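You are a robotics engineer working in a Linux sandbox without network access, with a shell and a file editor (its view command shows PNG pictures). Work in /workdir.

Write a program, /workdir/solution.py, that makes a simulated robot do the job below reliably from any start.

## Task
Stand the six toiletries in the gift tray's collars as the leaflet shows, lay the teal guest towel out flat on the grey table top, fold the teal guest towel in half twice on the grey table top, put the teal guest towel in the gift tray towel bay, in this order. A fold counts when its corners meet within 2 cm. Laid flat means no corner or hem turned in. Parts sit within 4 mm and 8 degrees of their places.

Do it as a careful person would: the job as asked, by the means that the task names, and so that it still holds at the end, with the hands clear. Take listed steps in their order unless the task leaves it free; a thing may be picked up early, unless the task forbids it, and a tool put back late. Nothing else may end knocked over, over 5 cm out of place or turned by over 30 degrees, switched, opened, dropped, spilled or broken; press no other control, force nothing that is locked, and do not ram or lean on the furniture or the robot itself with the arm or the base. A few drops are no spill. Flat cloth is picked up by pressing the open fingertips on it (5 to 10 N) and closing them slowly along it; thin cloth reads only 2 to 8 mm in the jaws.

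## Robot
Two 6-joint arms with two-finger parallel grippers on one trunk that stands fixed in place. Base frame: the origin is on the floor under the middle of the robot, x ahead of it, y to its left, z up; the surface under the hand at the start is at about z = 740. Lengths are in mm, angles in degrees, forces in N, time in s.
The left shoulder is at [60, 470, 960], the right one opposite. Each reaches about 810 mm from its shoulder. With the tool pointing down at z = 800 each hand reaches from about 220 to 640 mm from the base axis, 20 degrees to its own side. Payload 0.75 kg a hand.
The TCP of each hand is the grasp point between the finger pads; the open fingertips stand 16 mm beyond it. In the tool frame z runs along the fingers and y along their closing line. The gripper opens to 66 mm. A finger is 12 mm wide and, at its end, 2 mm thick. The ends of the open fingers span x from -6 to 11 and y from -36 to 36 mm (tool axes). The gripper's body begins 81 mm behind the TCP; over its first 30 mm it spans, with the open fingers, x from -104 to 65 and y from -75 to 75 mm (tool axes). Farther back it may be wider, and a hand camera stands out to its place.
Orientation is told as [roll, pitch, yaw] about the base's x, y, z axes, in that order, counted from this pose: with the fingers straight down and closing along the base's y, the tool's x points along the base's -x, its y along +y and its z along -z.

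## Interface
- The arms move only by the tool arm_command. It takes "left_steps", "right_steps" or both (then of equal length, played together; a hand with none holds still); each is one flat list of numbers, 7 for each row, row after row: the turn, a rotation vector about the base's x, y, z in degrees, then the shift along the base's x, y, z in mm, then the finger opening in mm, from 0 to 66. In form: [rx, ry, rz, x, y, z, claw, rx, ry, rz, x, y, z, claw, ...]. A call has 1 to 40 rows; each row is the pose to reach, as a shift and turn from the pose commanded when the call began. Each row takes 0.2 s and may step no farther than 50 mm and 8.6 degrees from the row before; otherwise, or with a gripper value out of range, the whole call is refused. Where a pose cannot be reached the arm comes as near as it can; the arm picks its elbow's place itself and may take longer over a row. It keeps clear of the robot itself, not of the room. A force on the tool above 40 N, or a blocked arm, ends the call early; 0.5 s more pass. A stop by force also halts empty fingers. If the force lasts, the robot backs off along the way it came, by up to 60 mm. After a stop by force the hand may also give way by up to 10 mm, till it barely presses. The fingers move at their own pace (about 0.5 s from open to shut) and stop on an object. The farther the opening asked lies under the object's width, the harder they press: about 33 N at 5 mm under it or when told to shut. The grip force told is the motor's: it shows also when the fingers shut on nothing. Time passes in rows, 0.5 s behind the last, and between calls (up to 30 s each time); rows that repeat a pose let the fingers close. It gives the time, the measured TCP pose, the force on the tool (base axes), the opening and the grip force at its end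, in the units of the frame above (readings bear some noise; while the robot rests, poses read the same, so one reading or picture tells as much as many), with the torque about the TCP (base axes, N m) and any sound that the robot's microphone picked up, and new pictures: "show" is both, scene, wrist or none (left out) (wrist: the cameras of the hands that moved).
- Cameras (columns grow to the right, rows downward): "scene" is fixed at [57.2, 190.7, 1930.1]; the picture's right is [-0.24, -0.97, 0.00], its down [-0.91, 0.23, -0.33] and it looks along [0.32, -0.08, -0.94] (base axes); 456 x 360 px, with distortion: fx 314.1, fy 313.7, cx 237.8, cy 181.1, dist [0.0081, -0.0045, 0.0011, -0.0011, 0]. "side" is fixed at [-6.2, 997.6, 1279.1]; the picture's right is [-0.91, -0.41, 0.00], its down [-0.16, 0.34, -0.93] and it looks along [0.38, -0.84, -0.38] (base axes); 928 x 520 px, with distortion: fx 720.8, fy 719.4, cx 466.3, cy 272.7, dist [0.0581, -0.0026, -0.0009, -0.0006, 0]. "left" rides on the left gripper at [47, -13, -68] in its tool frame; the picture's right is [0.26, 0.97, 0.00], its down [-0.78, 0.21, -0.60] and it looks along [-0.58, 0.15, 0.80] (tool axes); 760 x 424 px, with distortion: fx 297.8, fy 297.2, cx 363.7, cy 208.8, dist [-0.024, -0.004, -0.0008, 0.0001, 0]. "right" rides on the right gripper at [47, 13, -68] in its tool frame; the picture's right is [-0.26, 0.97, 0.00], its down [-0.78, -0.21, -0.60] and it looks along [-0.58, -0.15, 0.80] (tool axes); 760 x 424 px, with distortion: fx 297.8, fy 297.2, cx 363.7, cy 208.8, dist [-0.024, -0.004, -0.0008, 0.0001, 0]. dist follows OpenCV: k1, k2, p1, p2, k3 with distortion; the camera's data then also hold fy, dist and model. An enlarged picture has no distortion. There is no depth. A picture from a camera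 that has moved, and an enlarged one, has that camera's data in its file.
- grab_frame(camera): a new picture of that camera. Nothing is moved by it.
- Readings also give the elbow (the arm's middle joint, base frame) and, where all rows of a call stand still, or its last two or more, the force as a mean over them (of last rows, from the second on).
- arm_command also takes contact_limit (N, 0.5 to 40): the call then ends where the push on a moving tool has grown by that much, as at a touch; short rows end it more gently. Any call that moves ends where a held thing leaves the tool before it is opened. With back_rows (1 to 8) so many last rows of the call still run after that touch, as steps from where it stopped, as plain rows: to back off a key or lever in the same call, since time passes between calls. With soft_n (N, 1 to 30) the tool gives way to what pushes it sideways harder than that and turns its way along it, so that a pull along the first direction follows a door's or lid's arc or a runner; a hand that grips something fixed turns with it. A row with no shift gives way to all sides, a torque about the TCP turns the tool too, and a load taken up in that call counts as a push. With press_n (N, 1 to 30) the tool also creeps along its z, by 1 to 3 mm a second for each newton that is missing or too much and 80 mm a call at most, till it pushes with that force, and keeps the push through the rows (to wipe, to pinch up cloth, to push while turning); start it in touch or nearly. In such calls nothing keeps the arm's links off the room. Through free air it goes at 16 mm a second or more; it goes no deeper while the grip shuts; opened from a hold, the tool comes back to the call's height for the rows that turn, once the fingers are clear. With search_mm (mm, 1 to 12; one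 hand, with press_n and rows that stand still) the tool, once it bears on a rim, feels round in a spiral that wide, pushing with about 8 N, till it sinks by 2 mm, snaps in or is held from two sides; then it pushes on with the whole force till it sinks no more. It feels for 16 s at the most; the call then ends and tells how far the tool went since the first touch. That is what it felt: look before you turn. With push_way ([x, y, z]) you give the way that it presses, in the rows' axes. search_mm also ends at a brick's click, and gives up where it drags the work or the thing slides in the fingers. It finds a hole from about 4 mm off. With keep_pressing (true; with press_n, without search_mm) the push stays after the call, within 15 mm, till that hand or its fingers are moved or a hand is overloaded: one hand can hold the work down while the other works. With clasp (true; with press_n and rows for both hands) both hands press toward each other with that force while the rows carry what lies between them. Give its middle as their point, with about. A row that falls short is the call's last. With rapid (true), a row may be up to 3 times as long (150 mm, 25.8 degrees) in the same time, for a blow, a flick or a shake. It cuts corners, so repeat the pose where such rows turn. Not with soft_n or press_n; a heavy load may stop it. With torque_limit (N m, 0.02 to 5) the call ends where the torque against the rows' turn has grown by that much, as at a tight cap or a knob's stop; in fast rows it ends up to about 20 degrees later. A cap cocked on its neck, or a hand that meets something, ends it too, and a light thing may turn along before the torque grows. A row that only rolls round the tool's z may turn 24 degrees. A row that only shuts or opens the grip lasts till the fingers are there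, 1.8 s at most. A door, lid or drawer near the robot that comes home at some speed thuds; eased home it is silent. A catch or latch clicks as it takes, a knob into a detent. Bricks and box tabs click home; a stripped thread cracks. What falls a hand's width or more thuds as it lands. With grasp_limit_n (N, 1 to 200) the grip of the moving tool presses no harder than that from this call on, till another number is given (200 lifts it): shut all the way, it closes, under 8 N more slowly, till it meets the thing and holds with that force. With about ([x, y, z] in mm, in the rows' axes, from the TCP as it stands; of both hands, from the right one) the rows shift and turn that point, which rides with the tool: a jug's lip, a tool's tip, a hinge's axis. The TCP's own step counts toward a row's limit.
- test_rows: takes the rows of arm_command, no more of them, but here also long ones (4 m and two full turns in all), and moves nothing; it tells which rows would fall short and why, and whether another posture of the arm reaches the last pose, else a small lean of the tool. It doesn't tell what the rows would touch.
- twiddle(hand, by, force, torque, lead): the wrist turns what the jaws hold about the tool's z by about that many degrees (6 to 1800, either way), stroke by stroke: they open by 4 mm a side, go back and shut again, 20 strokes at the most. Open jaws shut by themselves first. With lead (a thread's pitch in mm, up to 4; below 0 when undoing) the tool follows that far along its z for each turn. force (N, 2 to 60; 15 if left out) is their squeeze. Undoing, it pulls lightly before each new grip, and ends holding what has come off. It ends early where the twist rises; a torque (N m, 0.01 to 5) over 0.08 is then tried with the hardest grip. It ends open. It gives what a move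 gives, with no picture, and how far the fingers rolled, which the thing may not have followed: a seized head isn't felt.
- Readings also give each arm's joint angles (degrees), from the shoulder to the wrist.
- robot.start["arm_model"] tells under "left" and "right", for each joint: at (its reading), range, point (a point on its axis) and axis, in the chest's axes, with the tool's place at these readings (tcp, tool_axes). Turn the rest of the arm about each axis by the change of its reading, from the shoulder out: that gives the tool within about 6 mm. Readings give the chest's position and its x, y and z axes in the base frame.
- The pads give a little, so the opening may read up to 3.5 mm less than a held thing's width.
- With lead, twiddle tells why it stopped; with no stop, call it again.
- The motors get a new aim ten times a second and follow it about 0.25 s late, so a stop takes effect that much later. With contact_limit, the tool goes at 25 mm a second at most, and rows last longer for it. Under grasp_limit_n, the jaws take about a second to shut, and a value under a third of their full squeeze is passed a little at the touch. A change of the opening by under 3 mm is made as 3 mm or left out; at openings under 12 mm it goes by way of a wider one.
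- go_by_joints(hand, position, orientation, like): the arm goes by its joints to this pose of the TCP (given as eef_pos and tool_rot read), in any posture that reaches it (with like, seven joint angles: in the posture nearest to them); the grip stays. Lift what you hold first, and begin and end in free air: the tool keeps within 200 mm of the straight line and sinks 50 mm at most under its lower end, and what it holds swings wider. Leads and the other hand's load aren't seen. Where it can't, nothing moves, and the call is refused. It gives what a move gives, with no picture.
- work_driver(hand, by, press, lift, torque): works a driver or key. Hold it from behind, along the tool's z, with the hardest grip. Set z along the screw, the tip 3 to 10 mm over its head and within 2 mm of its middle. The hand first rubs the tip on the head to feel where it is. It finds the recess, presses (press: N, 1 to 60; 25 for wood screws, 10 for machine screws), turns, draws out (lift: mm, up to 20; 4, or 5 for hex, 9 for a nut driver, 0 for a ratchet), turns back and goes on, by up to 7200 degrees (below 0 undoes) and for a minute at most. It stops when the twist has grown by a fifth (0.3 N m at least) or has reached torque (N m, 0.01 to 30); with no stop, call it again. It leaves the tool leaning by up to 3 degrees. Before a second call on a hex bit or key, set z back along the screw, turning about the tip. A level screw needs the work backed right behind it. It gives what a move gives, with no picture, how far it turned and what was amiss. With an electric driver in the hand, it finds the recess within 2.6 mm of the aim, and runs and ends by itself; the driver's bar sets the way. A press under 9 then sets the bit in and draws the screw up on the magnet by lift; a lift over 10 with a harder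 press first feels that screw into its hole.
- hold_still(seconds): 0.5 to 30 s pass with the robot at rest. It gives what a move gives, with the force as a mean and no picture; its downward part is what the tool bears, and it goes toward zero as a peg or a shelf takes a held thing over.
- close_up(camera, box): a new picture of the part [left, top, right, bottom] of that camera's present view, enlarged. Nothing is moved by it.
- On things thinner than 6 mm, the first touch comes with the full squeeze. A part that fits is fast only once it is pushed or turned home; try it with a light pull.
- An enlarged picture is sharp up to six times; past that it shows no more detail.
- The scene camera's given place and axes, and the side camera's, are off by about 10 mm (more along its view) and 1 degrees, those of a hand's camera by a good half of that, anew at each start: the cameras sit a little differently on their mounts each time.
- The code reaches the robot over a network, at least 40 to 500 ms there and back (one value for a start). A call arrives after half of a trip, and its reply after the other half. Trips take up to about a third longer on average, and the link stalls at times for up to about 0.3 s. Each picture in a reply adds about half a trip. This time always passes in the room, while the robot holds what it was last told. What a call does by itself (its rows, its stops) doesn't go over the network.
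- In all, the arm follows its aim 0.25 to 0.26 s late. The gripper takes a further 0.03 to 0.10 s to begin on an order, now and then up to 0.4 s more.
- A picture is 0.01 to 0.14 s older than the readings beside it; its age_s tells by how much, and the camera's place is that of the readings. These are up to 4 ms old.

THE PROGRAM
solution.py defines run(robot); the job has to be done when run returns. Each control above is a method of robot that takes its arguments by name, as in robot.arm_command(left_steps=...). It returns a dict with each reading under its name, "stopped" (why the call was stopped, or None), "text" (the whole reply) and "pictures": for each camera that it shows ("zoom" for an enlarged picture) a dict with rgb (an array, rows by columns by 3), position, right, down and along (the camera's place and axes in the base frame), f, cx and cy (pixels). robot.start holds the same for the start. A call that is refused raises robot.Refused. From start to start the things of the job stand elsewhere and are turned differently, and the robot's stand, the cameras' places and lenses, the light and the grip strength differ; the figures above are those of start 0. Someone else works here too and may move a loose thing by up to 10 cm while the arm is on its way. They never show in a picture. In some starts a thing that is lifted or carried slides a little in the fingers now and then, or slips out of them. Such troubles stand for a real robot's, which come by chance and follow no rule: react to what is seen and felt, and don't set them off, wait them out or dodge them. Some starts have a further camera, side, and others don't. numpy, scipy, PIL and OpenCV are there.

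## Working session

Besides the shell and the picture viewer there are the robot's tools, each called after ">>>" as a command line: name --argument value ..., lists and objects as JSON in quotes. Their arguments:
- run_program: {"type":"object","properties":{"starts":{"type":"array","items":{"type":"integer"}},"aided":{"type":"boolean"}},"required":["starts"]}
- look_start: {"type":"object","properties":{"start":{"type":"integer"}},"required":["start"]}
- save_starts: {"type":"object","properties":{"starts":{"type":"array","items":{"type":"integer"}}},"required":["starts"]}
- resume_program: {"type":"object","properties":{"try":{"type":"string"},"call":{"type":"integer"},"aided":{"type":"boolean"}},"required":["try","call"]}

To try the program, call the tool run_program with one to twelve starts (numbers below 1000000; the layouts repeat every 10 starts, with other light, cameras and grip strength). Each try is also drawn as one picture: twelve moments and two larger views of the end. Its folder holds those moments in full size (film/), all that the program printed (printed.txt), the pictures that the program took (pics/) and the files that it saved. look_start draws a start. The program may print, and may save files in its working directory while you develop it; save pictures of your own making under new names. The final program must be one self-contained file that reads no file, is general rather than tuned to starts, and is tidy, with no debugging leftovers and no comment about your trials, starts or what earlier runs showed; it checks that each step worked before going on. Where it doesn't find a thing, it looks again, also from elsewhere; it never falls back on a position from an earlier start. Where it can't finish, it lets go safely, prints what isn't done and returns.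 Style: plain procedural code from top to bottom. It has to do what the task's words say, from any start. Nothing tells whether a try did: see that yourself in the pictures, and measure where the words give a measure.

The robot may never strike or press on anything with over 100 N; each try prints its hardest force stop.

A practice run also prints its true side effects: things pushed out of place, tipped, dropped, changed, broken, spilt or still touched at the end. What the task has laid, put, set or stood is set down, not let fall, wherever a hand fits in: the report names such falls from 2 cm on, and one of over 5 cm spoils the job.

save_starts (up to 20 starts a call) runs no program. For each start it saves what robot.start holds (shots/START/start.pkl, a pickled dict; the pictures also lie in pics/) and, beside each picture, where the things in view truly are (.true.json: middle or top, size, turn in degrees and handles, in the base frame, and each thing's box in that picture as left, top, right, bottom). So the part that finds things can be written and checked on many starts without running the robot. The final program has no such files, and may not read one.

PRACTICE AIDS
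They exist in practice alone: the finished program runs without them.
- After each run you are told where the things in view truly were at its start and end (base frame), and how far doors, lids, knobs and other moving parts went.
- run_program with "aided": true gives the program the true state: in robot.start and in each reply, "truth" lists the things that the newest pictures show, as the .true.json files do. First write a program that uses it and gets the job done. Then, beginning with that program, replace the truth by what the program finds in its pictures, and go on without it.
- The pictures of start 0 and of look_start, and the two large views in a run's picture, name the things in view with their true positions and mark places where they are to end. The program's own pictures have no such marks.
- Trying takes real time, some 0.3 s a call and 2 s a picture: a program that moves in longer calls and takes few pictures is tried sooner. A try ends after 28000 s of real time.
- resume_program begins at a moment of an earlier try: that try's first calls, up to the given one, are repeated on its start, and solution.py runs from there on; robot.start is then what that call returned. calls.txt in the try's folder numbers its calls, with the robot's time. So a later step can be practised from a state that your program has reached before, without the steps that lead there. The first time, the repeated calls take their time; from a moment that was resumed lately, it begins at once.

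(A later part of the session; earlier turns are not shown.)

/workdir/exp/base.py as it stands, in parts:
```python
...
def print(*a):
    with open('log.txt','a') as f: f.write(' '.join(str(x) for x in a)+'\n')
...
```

```bash
cd /workdir; mkdir -p src; cat > src/a_motion.py <<'EOF'
"""Pack the gift tray: six toiletries into their collars, then the towel spread, folded and laid in.

Lengths are in mm and angles in degrees, in the base frame. A pose is a pair (point, axes).
A hand's pose is that of the point midway between its fingertips.
"""
import cv2
import numpy as np
from scipy.optimize import least_squares

HANDS = ("left", "right")
SIDE = {"left": 1, "right": -1}
TABLE = 740.0
X, Y, Z = np.eye(3)
S = {}  # all that is measured during the job


class GiveUp(Exception):
    """A step that did not work, however it was tried."""


# ---------------------------------------------------------------- geometry

def turn(vector):
    return cv2.Rodrigues(np.radians(np.asarray(vector, float)))[0]


def turn_of(axes):
    return np.degrees(cv2.Rodrigues(axes)[0].ravel())


def length(v):
    return float(np.linalg.norm(v))


def unit(v):
    return v / (np.linalg.norm(v, axis=-1, keepdims=True) + 1e-9)


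def wrap(angle, period=360):
    return (angle + period / 2) % period - period / 2


def bearing(v):
    return float(np.degrees(np.arctan2(v[1], v[0])))


def heading(yaw):
    return turn(Z * yaw)[:, 0]


def at(point, z):
    return np.array([point[0], point[1], z], float)


def chain(a, b):
    """The pose b, given in the frame a, in the frame that a is given in."""
    return a[0] + a[1] @ b[0], a[1] @ b[1]


def inverse(pose):
    return -pose[1].T @ pose[0], pose[1].T


def placed(pose, points):
    return pose[0] + points @ pose[1].T


def nudged(pose, step):
    """The pose turned about its own point by step[:3] and shifted by step[3:]."""
    return pose[0] + step[3:], turn(step[:3]) @ pose[1]


def step_between(a, b):
    return np.r_[turn_of(b[1] @ a[1].T), b[0] - a[0]]


def attitude(yaw, tilt=0.0, roll=0.0):
    """Tool axes of a hand that faces yaw, its fingers leaning forward from straight down by tilt."""
    return turn(Z * yaw) @ turn(-Y * tilt) @ turn(X * roll) @ np.diag([-1.0, 1.0, -1.0])


# ---------------------------------------------------------------- the arms

TIP = 16.0  # from the TCP to the fingertips
FOREARM_TO_TOOL = np.array([[0.0, 0, 1], [0, 1, 0], [-1, 0, 0]])
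JOINT_LOW = np.array([-170, -88, -76, -170, 15, -170])
JOINT_HIGH = np.array([170, 78, 75, 170, 123, 170])
FRICTION_LAG = np.array([0.27, 0.56, 0.49, 0.15, 0.14, 0.32])  # how far a moving joint trails its aim


def set_up_arms(robot):
    S.update(robot=robot, reply=robot.start, arm={}, held={})
    chest = np.array(robot.start["chest position"])
    for hand in HANDS:
        model = robot.start["arm_model"][hand]
        shoulder, elbow, wrist = (np.array(model["point"][i]) for i in (1, 3, 5))
        S["arm"][hand] = dict(
            shoulder=chest + shoulder,
            links=(length(elbow - shoulder), length(wrist - elbow), length(model["tcp"] - wrist) + TIP),
            offsets=np.zeros(6), tip_shift=np.zeros(3), lag=np.zeros(6), claw=66.0)


def forward(hand, q):
    """The hand's pose at these joint angles."""
    arm = S["arm"][hand]
    upper, fore, tool = arm["links"]
    waist = turn(Z * q[0])
    forearm = waist @ turn(Y * (q[1] + q[2]))
    axes = forearm @ turn(X * q[3]) @ turn(Y * q[4]) @ turn(X * q[5]) @ FOREARM_TO_TOOL
    elbow = arm["shoulder"] + upper * (waist @ turn(Y * q[1]))[:, 2]
    return elbow + fore * forearm[:, 0] + tool * axes[:, 2], axes


def joints(hand, pose):
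    """The joint angles that give the pose, or that come nearest to it."""
    arm = S["arm"][hand]
    upper, fore, tool = arm["links"]
    wrist = pose[0] - tool * pose[1][:, 2] - arm["shoulder"]
    span = length(wrist)
    at_shoulder = np.degrees(np.arccos(np.clip((upper**2 + span**2 - fore**2) / (2 * upper * span), -1, 1)))
    at_elbow = np.degrees(np.arccos(np.clip((upper**2 + fore**2 - span**2) / (2 * upper * fore), -1, 1)))
    q = [bearing(wrist), bearing([wrist[2], length(wrist[:2])]) - at_shoulder, 90 - at_elbow]
    m = (turn(Z * q[0]) @ turn(Y * (q[1] + q[2]))).T @ pose[1] @ FOREARM_TO_TOOL.T
    bend = np.degrees(np.arccos(np.clip(m[0, 0], -1, 1)))
    return np.array(q + [bearing([-m[2, 0], m[1, 0]]), bend, bearing([m[0, 2], m[0, 1]])])


def true_pose(hand, q):
    """Where the hand really is when its joints read q."""
    arm = S["arm"][hand]
    point, axes = forward(hand, q + arm["offsets"])
    return point + axes @ arm["tip_shift"], axes


def read_joints(hand, pose):
    """What the joints read when the hand really is at the pose."""
    arm = S["arm"][hand]
    return joints(hand, (pose[0] - pose[1] @ arm["tip_shift"], pose[1])) - arm["offsets"]


def slack(hand, pose):
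    """How far the joints are from their nearest limit at the pose; negative if it is out of reach."""
    q = read_joints(hand, pose)
    return float(min((q - JOINT_LOW).min(), (JOINT_HIGH - q).min()))


def joints_now(hand):
    roll, pitch, yaw = S["reply"][hand + "_tool_rot"]
    axes = attitude(yaw, -pitch, roll)
    return joints(hand, (np.array(S["reply"][hand + "_eef_pos"]) + TIP * axes[:, 2], axes))


def hand_pose(hand):
    return true_pose(hand, joints_now(hand))


def opening(hand):
    return S["reply"][hand + "_opening"]


def force(hand):
    return np.array(S["reply"][hand + "_ft_force"])


def command(**arguments):
    S["reply"] = S["robot"].arm_command(**arguments)
    return S["reply"]["stopped"]


def tcp_step(hand, q_from, q_to):
    """The turn and shift of a row that takes the joints from one reading to another."""
    (a, a_axes), (b, b_axes) = forward(hand, q_from), forward(hand, q_to)
    return step_between((a - TIP * a_axes[:, 2], a_axes), (b - TIP * b_axes[:, 2], b_axes))


def joint_track(hand, poses, counts):
    """Joint readings along straight lines through the poses, and each joint's lag on the way."""
    q, lag, start = joints_now(hand), S["arm"][hand]["lag"], hand_pose(hand)
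    track = []
    for pose, count in zip(poses, counts):
        step = step_between(start, pose)
        for i in range(1, count + 1):
            q_next = read_joints(hand, nudged(start, step * i / count))
            moving = np.abs(q_next - q) > 0.04
            lag = np.where(moving, np.sign(q_next - q) * FRICTION_LAG, lag)
            q = np.where(moving, q_next, q)
            track.append((q_next, lag))
        start = pose
    return track


def move(paths, pace=32.0, rest=0, **options):
    """Take each hand through its list of poses, all in step, at pace mm a row, leading the aim
    by the joints' friction. Returns why the move was stopped, or None."""
    spans = []
    for hand, poses in paths.items():
        steps = [step_between(a, b) for a, b in zip([hand_pose(hand)] + poses, poses)]
        spans.append([max(length(s[3:]) / pace, length(s[:3]) / min(6.0, 2 + pace / 5)) for s in steps])
    counts = np.maximum(np.ceil(np.max(spans, axis=0)), 1).astype(int)
    tracks = {hand: joint_track(hand, poses, counts) for hand, poses in paths.items()}
    aims = {hand: joints_now(hand) + S["arm"][hand]["lag"] for hand in paths}
    tracks = {hand: track + track[-1:] * rest for hand, track in tracks.items()}
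    for first in range(0, counts.sum() + rest, 40):
        rows, before = {}, {hand: joints_now(hand) for hand in paths}
        for hand, track in tracks.items():
            rows[hand + "_steps"] = [float(v) for q, lag in track[first:first + 40]
                                     for v in (*tcp_step(hand, aims[hand], q + lag), S["arm"][hand]["claw"])]
        stopped = command(**rows, **options)
        for hand, track in tracks.items():
            q, lag = track[first:first + 40][-1]
            aims[hand] = q + lag
            short = np.clip(q + lag - joints_now(hand), -FRICTION_LAG, FRICTION_LAG)
            far = np.abs(joints_now(hand) - before[hand]) > 0.15
            S["arm"][hand]["lag"] = np.zeros(6) if stopped else np.where(far, lag, short)
        if stopped:
            return stopped
    return None


def go(hand, *poses, **options):
    return move({hand: list(poses)}, **options)


def settle(goals, within=1.5, tries=4):
    """Correct the hands until they rest that near their goals."""
    for _ in range(tries):
        off = {hand: [goal] for hand, goal in goals.items()
               if length((step_between(hand_pose(hand), goal) * [1, 1, 1, 1, 1, 0.5])) > within}
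        if not off or move(off, pace=10):
            return


def shifted(hand, shift):
    point, axes = hand_pose(hand)
    return point + shift, axes


def set_claws(openings, rows=2, **options):
    """Take the fingers to these openings, evenly over that many rows."""
    steps = {}
    for hand, width in openings.items():
        widths = [*np.linspace(min(66, max(0, opening(hand))), width, rows)[1:], width]
        steps[hand + "_steps"] = [float(v) for w in widths for v in (0, 0, 0, 0, 0, 0, w)]
        S["arm"][hand]["claw"] = float(width)
    return command(**steps, **options)
EOF
cat > src/b_vision.py <<'EOF'


# ---------------------------------------------------------------- pictures

def camera_pose(picture):
    u, _, v = np.linalg.svd(np.array([picture["right"], picture["down"], picture["along"]], float).T)
    return np.array(picture["position"], float), u @ v


def set_up_cameras(robot):
    S["camera"] = {}
    for name in ("scene",) + HANDS:
        picture = robot.start["pictures"][name]
        pose = camera_pose(picture)
        if name in HANDS:
            pose = chain(inverse(hand_pose(name)), pose)
        S["camera"][name] = dict(given=pose, error=np.zeros(6), lens=lens_of(picture), balance=np.ones(3))


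def lens_of(picture):
    return dict(focus=np.array([picture["f"], picture.get("fy", picture["f"])]),
                middle=np.array([picture["cx"], picture["cy"]]),
                dist=np.array(picture.get("dist", np.zeros(5)), float),
                size=np.array(picture["rgb"].shape[1::-1]))


def lens_pose(name, q):
    """Where a camera really is; q is what the joints of a hand's camera read."""
    camera = S["camera"][name]
    pose = nudged(camera["given"], camera["error"])
    return chain(forward(name, q + S["arm"][name]["offsets"]), pose) if name in HANDS else pose


def view_of(name, picture):
    camera = S["camera"][name]
    q = joints(name, chain(camera_pose(picture), inverse(camera["given"]))) if name in HANDS else None
    rgb = cv2.GaussianBlur(picture["rgb"].astype(np.float32), (0, 0), 0.7)
    return dict(lens_of(picture), name=name, q=q, pose=lens_pose(name, q), raw=rgb,
                rgb=rgb * camera["balance"].astype(np.float32))


def look(name, points=None):
    """A new picture; with points, one that is enlarged as far as it can be to show them all."""
    if points is not None:
        lens = S["camera"][name]["lens"]
        pixels = project(dict(lens, pose=lens_pose(name, joints_now(name) if name in HANDS else None)), points)
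        low, high = pixels.min(0), pixels.max(0)
        half = lens["size"] / 2 * max(((high - low) / lens["size"]).max(), 1 / 6)
        if (half < 0.45 * lens["size"]).all():
            middle = np.clip((low + high) / 2, half, lens["size"] - half)
            box = [int(round(v)) for v in (*(middle - half), *(middle + half))]
            return view_of(name, S["robot"].close_up(camera=name, box=box)["pictures"]["zoom"])
    return view_of(name, S["robot"].grab_frame(camera=name)["pictures"][name])


def learn_balance(view):
    """Take the grey of the table for the camera's white."""
    pixels = view["raw"][::3, ::3].reshape(-1, 3)
    bright = pixels.max(1)
    grey = pixels[(bright > 70) & (bright < 245) & (np.ptp(pixels, axis=1) < 0.22 * bright)]
    if len(grey) > 500:
        S["camera"][view["name"]]["balance"] = np.median(grey.mean(1, keepdims=True) / grey, axis=0)
    view["rgb"] = view["raw"] * S["camera"][view["name"]]["balance"].astype(np.float32)


def project(view, points):
    local = (np.asarray(points, float) - view["pose"][0]) @ view["pose"][1]
    flat = local[..., :2] / np.maximum(local[..., 2:], 1.0)
    x, y = flat[..., 0], flat[..., 1]
    k1, k2, p1, p2, k3 = view["dist"]
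    r2 = np.minimum(x * x + y * y, 3.0)
    gain = 1 + r2 * (k1 + r2 * (k2 + r2 * k3))
    bent = np.stack([x * gain + 2 * p1 * x * y + p2 * (r2 + 2 * x * x),
                     y * gain + 2 * p2 * x * y + p1 * (r2 + 2 * y * y)], axis=-1)
    return view["middle"] + view["focus"] * bent


def on_level(view, pixels, z):
    """The points at height z that these pixels show."""
    (fx, fy), (cx, cy) = view["focus"], view["middle"]
    flat = cv2.undistortPoints(np.array(pixels, float).reshape(-1, 1, 2).copy(),
                               np.array([[fx, 0, cx], [0, fy, cy], [0, 0, 1]]), view["dist"])[:, 0]
    rays = np.c_[flat, np.ones(len(flat))] @ view["pose"][1].T
    points = view["pose"][0] + rays * (z - view["pose"][0][2]) / np.minimum(rays[:, 2:], -0.05)
    return points.reshape(np.shape(pixels)[:-1] + (3,))


def scale_at(view, point):
    """Pixels to the mm at that point."""
    return view["focus"][0] / max(20.0, (point - view["pose"][0]) @ view["pose"][1][:, 2])


def sample(image, pixels):
    """The image's values at rows of pixels; NaN outside it."""
    return cv2.remap(image, pixels.astype(np.float32), None, cv2.INTER_LINEAR,
                     borderMode=cv2.BORDER_CONSTANT, borderValue=(np.nan,) * 3)


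def tint(rgb, hue, narrow=1.5):
    """How strongly each pixel shows the hue: 0 for grey and for other hues, 0.5 for a full colour."""
    r, g, b = rgb[..., 0], rgb[..., 1], rgb[..., 2]
    total = r + g + b + 40
    u, v = (r - (g + b) / 2) / total, 0.866 * (g - b) / total
    cos, sin = np.cos(np.radians(hue)), np.sin(np.radians(hue))
    return np.maximum(u * cos + v * sin - narrow * np.abs(v * cos - u * sin), 0).astype(np.float32)


def brightness(rgb):
    return np.log(rgb.mean(-1) + 15).astype(np.float32)


def hull_mask(view, points):
    mask = np.zeros(view["size"][::-1], np.uint8)
    pixels = np.clip(project(view, points), -5000, 5000)
    cv2.fillConvexPoly(mask, cv2.convexHull(np.round(pixels * 8).astype(np.int32)), 1, shift=3)
    return mask.astype(bool)


def grown(mask, pixels):
    size = 2 * int(round(pixels)) + 1
    return cv2.dilate(mask.astype(np.uint8), cv2.getStructuringElement(cv2.MORPH_ELLIPSE, (size, size))) > 0


# ---------------------------------------------------------------- fitting a known shape to its edges

def find_edges(view, pose, edges, reach):
    """Look across each edge, up to reach mm either way, for the steepest drop of its image.
    edges is a list of (image, least drop, points, directions along, directions outward)."""
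    found = []
    zoom = max(1.0, 0.5 * view["focus"][0] / S["camera"][view["name"]]["lens"]["focus"][0])
    for image, least, points, along, outward in edges:
        if len(points) == 0:
            continue
        world = placed(pose, points)
        pixels = project(view, world)
        tangent = unit(project(view, placed(pose, points + along)) - pixels)
        normal = tangent[:, ::-1] * [1, -1]
        normal *= np.sign(np.sum((project(view, placed(pose, points + outward)) - pixels) * normal, 1))[:, None]
        scale = np.array([scale_at(view, p) for p in world])
        half = max(2.0 * zoom, reach * np.median(scale))
        offsets = np.arange(-half - 2 * zoom, half + 2.01 * zoom, 0.5 * zoom)
        profile = sample(image, pixels[:, None] + normal[:, None] * offsets[:, None])
        drop = np.nan_to_num(profile[:, :-4] - profile[:, 4:])
        offsets = offsets[2:-2]
        best = (drop * (1 - 0.4 * (offsets / half)**2)).argmax(1)
        rows, inner = np.arange(len(best)), np.clip(best, 2, len(offsets) - 3)
        weights = np.maximum(drop[rows[:, None], inner[:, None] + np.arange(-2, 3)], 0)**2 + 1e-9
        offset = offsets[inner] + 0.5 * zoom * (weights @ np.arange(-2, 3)) / weights.sum(1)
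        good = (drop[rows, best] > least) & (best == inner)
        seen = ~np.isnan(profile[:, len(offsets) // 2 + 2])
        found.append((points[good], (pixels + normal * offset[:, None])[good], (normal / scale[:, None])[good],
                      seen[seen]))
    return [np.concatenate(part) for part in zip(*found)]


def fit_edges(view, guess, outline, reaches, spread):
    """Fit a shape's pose to the picture. outline(pose) gives its edges, spread how far the guess
    may be off (three turns, three shifts). Returns the pose, the share of the visible outline that
    agrees with it, and how firmly the picture fixes each of the six."""
    step, share, firmness = np.zeros(6), 0.0, np.zeros((6, 6))
    for reach in reaches:
        pose = nudged(guess, step)
        points, targets, normals, seen = find_edges(view, pose, outline(pose), reach)
        if len(points) < 10:
            return pose, 0.0, np.zeros((6, 6))
        noise = max(0.4, reach / 3)

        def misfit(s):
            return np.sum((project(view, placed(nudged(guess, s), points)) - targets) * normals, 1) / noise

        for _ in range(6):
            errors = misfit(step)
            slopes = np.stack([(misfit(step + 0.01 * e) - errors) / 0.01 for e in np.eye(6)], 1)
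            weights = 1 / (1 + errors**2)**2
            firmness = slopes.T @ (slopes * weights[:, None])
            prior = np.diag(1 / np.square(spread))
            step = step - np.linalg.solve(firmness + prior, slopes.T @ (weights * errors) + prior @ step)
        share = np.sum(np.abs(misfit(step)) * noise < 0.8) / max(len(seen), 30)
    return nudged(guess, step), share, firmness


def line_edges(a, b, outward, spacing=6.0):
    a, b = np.array(a, float), np.array(b, float)
    count = max(2, int(length(b - a) / spacing))
    points = a + (b - a) * ((np.arange(count) + 0.5) / count)[:, None]
    return points, np.tile(unit(b - a), (count, 1)), np.tile(outward, (count, 1)).astype(float)


def joined(edge_lists):
    return [np.concatenate(part) for part in zip(*edge_lists)]


def ring(radius, z, count=48):
    angles = np.arange(count) * 2 * np.pi / count
    return np.c_[radius * np.cos(angles), radius * np.sin(angles), np.full(count, z)]


def block(xs, ys, zs):
    return np.array([[x, y, z] for x in xs for y in ys for z in zs], float)


def silhouette(view, pose, corners, spacing=2.0):
    """Edges around a convex shape, as the camera sees it."""
    order = cv2.convexHull(project(view, placed(pose, corners)).astype(np.float32), returnPoints=False)[:, 0]
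    loop = corners[np.r_[order, order[0]]]
    way = np.r_[0, np.cumsum(np.linalg.norm(np.diff(loop, axis=0), axis=1))]
    marks = np.arange(spacing / 2, way[-1], spacing)
    index = np.searchsorted(way, marks) - 1
    along = unit(loop[index + 1] - loop[index])
    points = loop[index] + along * (marks - way[index])[:, None]
    return points, along, unit(points - corners.mean(0))


# ---------------------------------------------------------------- the fingers

FINGER_END = np.array([[9.5, 8.6, -25], [5, 1.6, 0], [5, 0, 0], [-5, 0, 0], [-11.3, 0, -25]])


def finger_edges(width):
    lines = []
    for side in (-1, 1):
        corners = (FINGER_END + Y * width / 2) * [1, side, 1]
        inside = np.array([0, side * (width / 2 + 3), -14])
        for a, b in ((0, 1), (2, 3), (3, 4)):
            lines.append(line_edges(corners[a], corners[b], unit((corners[a] + corners[b]) / 2 - inside), 1.0))
    return joined(lines)


def find_fingers(hand, views):
    """Where the open fingertips are, seen from the hand's camera, and which pixels the fingers hide."""
    light = np.max([brightness(v["rgb"]) - np.percentile(brightness(v["rgb"]), 75) for v in views], axis=0)
    view = dict(views[0], pose=(np.zeros(3), np.eye(3)))
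    guess = inverse(S["camera"][hand]["given"])
    points, _, outward = edges = finger_edges(opening(hand))
    steps = np.arange(-18, 19, 1.5)
    shifts = block(steps, steps, steps[::2])[:, None]
    soft = cv2.GaussianBlur(np.clip(light, -1.2, -0.3), (0, 0), 2)
    contrast = sum(sign * sample(soft, project(view, placed(guess, shifts + (points + sign * 2.5 * outward)[::4])))
                   for sign in (-1, 1))
    guess = placed(guess, shifts[np.nan_to_num(contrast).sum(1).argmax(), 0]), guess[1]
    dark = -np.minimum(light, -0.2).astype(np.float32)
    pose, share, _ = fit_edges(view, guess, lambda _: [(dark, 0.15, *edges)], (4, 2, 1, 1), [0.5] * 3 + [10] * 3)
    return pose, share
EOF
cat > t6.py <<'EOF'
import pickle,types,sys
exec(open('src/a_motion.py').read()+open('src/b_vision.py').read())
np.set_printoptions(suppress=True,linewidth=200,precision=2)
O=[]
for i in range(20):
    s=pickle.load(open(f'shots/{i}/start.pkl','rb')); rb=types.SimpleNamespace(start=s)
    set_up_arms(rb); set_up_cameras(rb)
    if i==0:
        for h in HANDS: print(joints_now(h),s[h+'_joint angles'],step_between(forward(h,joints_now(h)),(np.array(s[h+'_eef_pos']),attitude(0))))
    for h in HANDS:
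        v=view_of(h,s['pictures'][h]); pose,share=find_fingers(h,[v])
        d=chain(S['camera'][h]['given'],pose); O.append(np.r_[turn_of(d[1]),d[0],share])
        if i in(0,4,7) or share<.8: print(i,h,O[-1])
O=np.array(O); g=O[O[:,6]>.8]; print(len(g),g.mean(0),g.std(0),np.abs(g).max(0))
EOF
python3 t6.py
```

```text
[35.11 13.34 -4.38  0.09 82.57 34.99] [-35.1, 2.2, 0.0, 96.7, -0.1, 82.6, -35.0] [ 0.8  -1.3  -0.11  0.36  0.22 15.99]
[ 30.96  20.96 -20.48  -0.    90.69  30.75] [30.9, 9.8, 0.0, 80.7, 0.0, 90.8, 30.7] [ 0.6  -1.   -0.21  0.28  0.17 16.  ]
0 left [-0.42 -0.98  0.06 10.22  2.87 -6.34  0.98]
0 right [ 0.11 -0.92  0.05 -0.17 -1.81 -2.43  0.96]
4 left [-0.56 -0.93  0.55  1.63  4.2  -1.46  0.93]
4 right [-0.08 -0.6   0.24 -4.42  0.42  8.28  0.7 ]
7 left [ 0.25 -1.19 -0.38  8.76 -3.77 -0.58  0.94]
7 right [ 0.19 -0.8   0.35 11.69  7.94 -9.97  0.8 ]
12 right [ 0.31 -0.62 -0.3   7.48  1.61  3.13  0.7 ]
38 [ 0.01 -1.03  0.06  6.17  0.36 -2.36  0.93] [0.37 0.17 0.31 5.52 3.93 6.15 0.06] [ 0.97  1.39  0.6  18.17  7.94 16.65  1.  ]
```

```bash
cd /workdir; cat > t7.py <<'EOF'
import pickle,types,sys
exec(open('src/a_motion.py').read()+open('src/b_vision.py').read().replace("[0.5] * 3 + [10] * 3)\n    return pose, share","[0.3] * 3 + [10] * 3)\n    return pose, share,view,dark"))
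np.set_printoptions(suppress=True,linewidth=200,precision=2)
D=[]
for i in range(20):
    s=pickle.load(open(f'shots/{i}/start.pkl','rb')); rb=types.SimpleNamespace(start=s)
    set_up_arms(rb); set_up_cameras(rb)
    for h in HANDS:
        v=view_of(h,s['pictures'][h]); pose,share,view,dark=find_fingers(h,[v])
        if share>.85:
            P,T,N,_=find_edges(view,pose,[(dark,.15,*finger_edges(opening(h)))],1)
            D.append((view,T,inverse(S['camera'][h]['given']),pose[0],opening(h),S['camera'][h]['given']))
def poly(g,sg,w):
    a,t,s1,s2,s3=g
    return np.array([[a+s2*30,sg*(w/2+t+s3*30),-30],[a,sg*(w/2+t),0],[a,sg*w/2,0],[-a,sg*w/2,0],[-a-s1*30,sg*w/2,-30]])
def dist(C,P):
    d=[]
    for a,b in zip(P[:-1],P[1:]):
        u=b-a;t=np.clip((C-a)@u/(u@u),0,1); d.append(np.linalg.norm(C-a-t[:,None]*u,axis=1))
    return np.min(d,0)
def res(y):
    o=[]
    for k,(view,T,gs,p,w,_) in enumerate(D):
        x=y[5+6*k:11+6*k]; pose=(p+x[3:],turn(x[:3])@gs[1])
        o+=[np.minimum(*[dist(T[::3],project(view,placed(pose,poly(y[:5],sg,w)))) for sg in(-1,1)]),x[:3]*1.0]
    return np.concatenate(o)
r=least_squares(res,np.r_[5,1.6,.25,.18,.28,np.zeros(6*len(D))],loss='soft_l1',f_scale=.4,max_nfev=25)
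print(r.x[:5],np.median(np.abs(r.fun))); Xx=r.x[5:].reshape(-1,6); print(Xx.mean(0),Xx.std(0))
t=np.array([placed(d[5],d[3]+x[3:]) for d,x in zip(D,Xx)]); print(t.mean(0),t.std(0))
EOF
time python3 t7.py
```

```text
[5.14 0.03 0.18 0.25 0.26] 0.14318996754845614
[-0.32  0.13  0.16 -0.03  0.2   0.49] [0.68 1.32 0.62 0.31 0.14 0.2 ]
[ 5.51 -0.14 -2.08] [5.48 3.79 6.1 ]
real	0m31.195s
user	0m32.684s
sys	0m0.962s
```

```bash
cd /workdir && ls -la . src exp runs && cat src/a_motion.py
```

```text
.:
total 88
drwxr-xr-x  9 agent agent 4096 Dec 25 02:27 .
drwxr-xr-x 22 root  root  4096 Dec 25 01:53 ..
-rw-r--r--  1 agent agent 1955 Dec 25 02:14 cal0.py
drwxr-xr-x  2 agent agent 4096 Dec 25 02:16 exp
-rw-r--r--  1 agent agent  739 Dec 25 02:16 kin.py
-rw-r--r--  1 agent agent  806 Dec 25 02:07 mont.py
drwxr-xr-x  2 agent agent 4096 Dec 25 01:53 pics
drwxr-xr-x 12 agent agent 4096 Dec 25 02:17 runs
drwxr-xr-x 22 agent agent 4096 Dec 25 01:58 shots
-rw-r--r--  1 agent agent 5695 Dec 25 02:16 solution.py
drwxr-xr-x  2 agent agent 4096 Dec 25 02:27 src
drwxr-xr-x  3 agent agent 4096 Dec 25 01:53 start0
-rw-r--r--  1 agent agent  783 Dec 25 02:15 t1.py
-rw-r--r--  1 agent agent 1002 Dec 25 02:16 t2.py
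-rw-r--r--  1 agent agent 1676 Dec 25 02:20 t3.py
-rw-r--r--  1 agent agent 1682 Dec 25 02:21 t4.py
-rw-r--r--  1 agent agent 3190 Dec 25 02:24 t5.py
-rw-r--r--  1 agent agent  777 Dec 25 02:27 t6.py
-rw-r--r--  1 agent agent 1614 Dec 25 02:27 t7.py
drwxr-xr-x  2 agent agent 4096 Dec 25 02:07 v
-rw-r--r--  1 agent agent 3664 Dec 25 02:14 vis0.py

exp:
total 28
drwxr-xr-x 2 agent agent 4096 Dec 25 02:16 .
drwxr-xr-x 9 agent agent 4096 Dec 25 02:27 ..
-rw-r--r-- 1 agent agent 4327 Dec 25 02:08 base.py
-rw-r--r-- 1 agent agent 1510 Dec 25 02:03 e1.py
-rw-r--r-- 1 agent agent 1174 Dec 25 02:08 e2.py
-rw-r--r-- 1 agent agent 1368 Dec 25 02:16 e3.py

runs:
total 48
drwxr-xr-x 12 agent agent 4096 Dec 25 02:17 .
drwxr-xr-x  9 agent agent 4096 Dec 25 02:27 ..
drwxr-xr-x  3 agent agent 4096 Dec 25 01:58 002_start1
drwxr-xr-x  4 agent agent 4096 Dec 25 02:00 003_start0
drwxr-xr-x  4 agent agent 4096 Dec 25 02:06 004_start0
drwxr-xr-x  4 agent agent 4096 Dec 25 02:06 004_start4
drwxr-xr-x  4 agent agent 4096 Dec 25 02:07 004_start7
drwxr-xr-x  4 agent agent 4096 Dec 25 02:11 005_start0
drwxr-xr-x  4 agent agent 4096 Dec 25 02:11 005_start1
drwxr-xr-x  4 agent agent 4096 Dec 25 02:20 006_start1
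drwxr-xr-x  4 agent agent 4096 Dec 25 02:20 006_start19
drwxr-xr-x  4 agent agent 4096 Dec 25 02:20 006_start3

src:
total 32
drwxr-xr-x 2 agent agent  4096 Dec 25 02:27 .
drwxr-xr-x 9 agent agent  4096 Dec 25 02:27 ..
-rw-r--r-- 1 agent agent  8852 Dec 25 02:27 a_motion.py
-rw-r--r-- 1 agent agent 11387 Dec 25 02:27 b_vision.py
"""Pack the gift tray: six toiletries into their collars, then the towel spread, folded and laid in.

Lengths are in mm and angles in degrees, in the base frame. A pose is a pair (point, axes).
A hand's pose is that of the point midway between its fingertips.
"""
import cv2
import numpy as np
from scipy.optimize import least_squares

HANDS = ("left", "right")
SIDE = {"left": 1, "right": -1}
TABLE = 740.0
X, Y, Z = np.eye(3)
S = {}  # all that is measured during the job


class GiveUp(Exception):
    """A step that did not work, however it was tried."""


# ---------------------------------------------------------------- geometry

def turn(vector):
    return cv2.Rodrigues(np.radians(np.asarray(vector, float)))[0]


def turn_of(axes):
    return np.degrees(cv2.Rodrigues(axes)[0].ravel())


def length(v):
    return float(np.linalg.norm(v))


def unit(v):
    return v / (np.linalg.norm(v, axis=-1, keepdims=True) + 1e-9)


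def wrap(angle, period=360):
    return (angle + period / 2) % period - period / 2


def bearing(v):
    return float(np.degrees(np.arctan2(v[1], v[0])))


def heading(yaw):
    return turn(Z * yaw)[:, 0]


def at(point, z):
    return np.array([point[0], point[1], z], float)


def chain(a, b):
    """The pose b, given in the frame a, in the frame that a is given in."""
    return a[0] + a[1] @ b[0], a[1] @ b[1]


def inverse(pose):
    return -pose[1].T @ pose[0], pose[1].T


def placed(pose, points):
    return pose[0] + points @ pose[1].T


def nudged(pose, step):
    """The pose turned about its own point by step[:3] and shifted by step[3:]."""
    return pose[0] + step[3:], turn(step[:3]) @ pose[1]


def step_between(a, b):
    return np.r_[turn_of(b[1] @ a[1].T), b[0] - a[0]]


def attitude(yaw, tilt=0.0, roll=0.0):
    """Tool axes of a hand that faces yaw, its fingers leaning forward from straight down by tilt."""
    return turn(Z * yaw) @ turn(-Y * tilt) @ turn(X * roll) @ np.diag([-1.0, 1.0, -1.0])


# ---------------------------------------------------------------- the arms

TIP = 16.0  # from the TCP to the fingertips
FOREARM_TO_TOOL = np.array([[0.0, 0, 1], [0, 1, 0], [-1, 0, 0]])
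JOINT_LOW = np.array([-170, -88, -76, -170, 15, -170])
JOINT_HIGH = np.array([170, 78, 75, 170, 123, 170])
FRICTION_LAG = np.array([0.27, 0.56, 0.49, 0.15, 0.14, 0.32])  # how far a moving joint trails its aim


def set_up_arms(robot):
    S.update(robot=robot, reply=robot.start, arm={}, held={})
    chest = np.array(robot.start["chest position"])
    for hand in HANDS:
        model = robot.start["arm_model"][hand]
        shoulder, elbow, wrist = (np.array(model["point"][i]) for i in (1, 3, 5))
        S["arm"][hand] = dict(
            shoulder=chest + shoulder,
            links=(length(elbow - shoulder), length(wrist - elbow), length(model["tcp"] - wrist) + TIP),
            offsets=np.zeros(6), tip_shift=np.zeros(3), lag=np.zeros(6), claw=66.0)


def forward(hand, q):
    """The hand's pose at these joint angles."""
    arm = S["arm"][hand]
    upper, fore, tool = arm["links"]
    waist = turn(Z * q[0])
    forearm = waist @ turn(Y * (q[1] + q[2]))
    axes = forearm @ turn(X * q[3]) @ turn(Y * q[4]) @ turn(X * q[5]) @ FOREARM_TO_TOOL
    elbow = arm["shoulder"] + upper * (waist @ turn(Y * q[1]))[:, 2]
    return elbow + fore * forearm[:, 0] + tool * axes[:, 2], axes


def joints(hand, pose):
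    """The joint angles that give the pose, or that come nearest to it."""
    arm = S["arm"][hand]
    upper, fore, tool = arm["links"]
    wrist = pose[0] - tool * pose[1][:, 2] - arm["shoulder"]
    span = length(wrist)
    at_shoulder = np.degrees(np.arccos(np.clip((upper**2 + span**2 - fore**2) / (2 * upper * span), -1, 1)))
    at_elbow = np.degrees(np.arccos(np.clip((upper**2 + fore**2 - span**2) / (2 * upper * fore), -1, 1)))
    q = [bearing(wrist), bearing([wrist[2], length(wrist[:2])]) - at_shoulder, 90 - at_elbow]
    m = (turn(Z * q[0]) @ turn(Y * (q[1] + q[2]))).T @ pose[1] @ FOREARM_TO_TOOL.T
    bend = np.degrees(np.arccos(np.clip(m[0, 0], -1, 1)))
    return np.array(q + [bearing([-m[2, 0], m[1, 0]]), bend, bearing([m[0, 2], m[0, 1]])])


def true_pose(hand, q):
    """Where the hand really is when its joints read q."""
    arm = S["arm"][hand]
    point, axes = forward(hand, q + arm["offsets"])
    return point + axes @ arm["tip_shift"], axes


def read_joints(hand, pose):
    """What the joints read when the hand really is at the pose."""
    arm = S["arm"][hand]
    return joints(hand, (pose[0] - pose[1] @ arm["tip_shift"], pose[1])) - arm["offsets"]


def slack(hand, pose):
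    """How far the joints are from their nearest limit at the pose; negative if it is out of reach."""
    q = read_joints(hand, pose)
    return float(min((q - JOINT_LOW).min(), (JOINT_HIGH - q).min()))


def joints_now(hand):
    roll, pitch, yaw = S["reply"][hand + "_tool_rot"]
    axes = attitude(yaw, -pitch, roll)
    return joints(hand, (np.array(S["reply"][hand + "_eef_pos"]) + TIP * axes[:, 2], axes))


def hand_pose(hand):
    return true_pose(hand, joints_now(hand))


def opening(hand):
    return S["reply"][hand + "_opening"]


def force(hand):
    return np.array(S["reply"][hand + "_ft_force"])


def command(**arguments):
    S["reply"] = S["robot"].arm_command(**arguments)
    return S["reply"]["stopped"]


def tcp_step(hand, q_from, q_to):
    """The turn and shift of a row that takes the joints from one reading to another."""
    (a, a_axes), (b, b_axes) = forward(hand, q_from), forward(hand, q_to)
    return step_between((a - TIP * a_axes[:, 2], a_axes), (b - TIP * b_axes[:, 2], b_axes))


def joint_track(hand, poses, counts):
    """Joint readings along straight lines through the poses, and each joint's lag on the way."""
    q, lag, start = joints_now(hand), S["arm"][hand]["lag"], hand_pose(hand)
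    track = []
    for pose, count in zip(poses, counts):
        step = step_between(start, pose)
        for i in range(1, count + 1):
            q_next = read_joints(hand, nudged(start, step * i / count))
            moving = np.abs(q_next - q) > 0.04
            lag = np.where(moving, np.sign(q_next - q) * FRICTION_LAG, lag)
            q = np.where(moving, q_next, q)
            track.append((q_next, lag))
        start = pose
    return track


def move(paths, pace=32.0, rest=0, **options):
    """Take each hand through its list of poses, all in step, at pace mm a row, leading the aim
    by the joints' friction. Returns why the move was stopped, or None."""
    spans = []
    for hand, poses in paths.items():
        steps = [step_between(a, b) for a, b in zip([hand_pose(hand)] + poses, poses)]
        spans.append([max(length(s[3:]) / pace, length(s[:3]) / min(6.0, 2 + pace / 5)) for s in steps])
    counts = np.maximum(np.ceil(np.max(spans, axis=0)), 1).astype(int)
    tracks = {hand: joint_track(hand, poses, counts) for hand, poses in paths.items()}
    aims = {hand: joints_now(hand) + S["arm"][hand]["lag"] for hand in paths}
    tracks = {hand: track + track[-1:] * rest for hand, track in tracks.items()}
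    for first in range(0, counts.sum() + rest, 40):
        rows, before = {}, {hand: joints_now(hand) for hand in paths}
        for hand, track in tracks.items():
            rows[hand + "_steps"] = [float(v) for q, lag in track[first:first + 40]
                                     for v in (*tcp_step(hand, aims[hand], q + lag), S["arm"][hand]["claw"])]
        stopped = command(**rows, **options)
        for hand, track in tracks.items():
            q, lag = track[first:first + 40][-1]
            aims[hand] = q + lag
            short = np.clip(q + lag - joints_now(hand), -FRICTION_LAG, FRICTION_LAG)
            far = np.abs(joints_now(hand) - before[hand]) > 0.15
            S["arm"][hand]["lag"] = np.zeros(6) if stopped else np.where(far, lag, short)
        if stopped:
            return stopped
    return None


def go(hand, *poses, **options):
    return move({hand: list(poses)}, **options)


def settle(goals, within=1.5, tries=4):
    """Correct the hands until they rest that near their goals."""
    for _ in range(tries):
        off = {hand: [goal] for hand, goal in goals.items()
               if length((step_between(hand_pose(hand), goal) * [1, 1, 1, 1, 1, 0.5])) > within}
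        if not off or move(off, pace=10):
            return


def shifted(hand, shift):
    point, axes = hand_pose(hand)
    return point + shift, axes


def set_claws(openings, rows=2, **options):
    """Take the fingers to these openings, evenly over that many rows."""
    steps = {}
    for hand, width in openings.items():
        widths = [*np.linspace(min(66, max(0, opening(hand))), width, rows)[1:], width]
        steps[hand + "_steps"] = [float(v) for w in widths for v in (0, 0, 0, 0, 0, 0, w)]
        S["arm"][hand]["claw"] = float(width)
    return command(**steps, **options)
```

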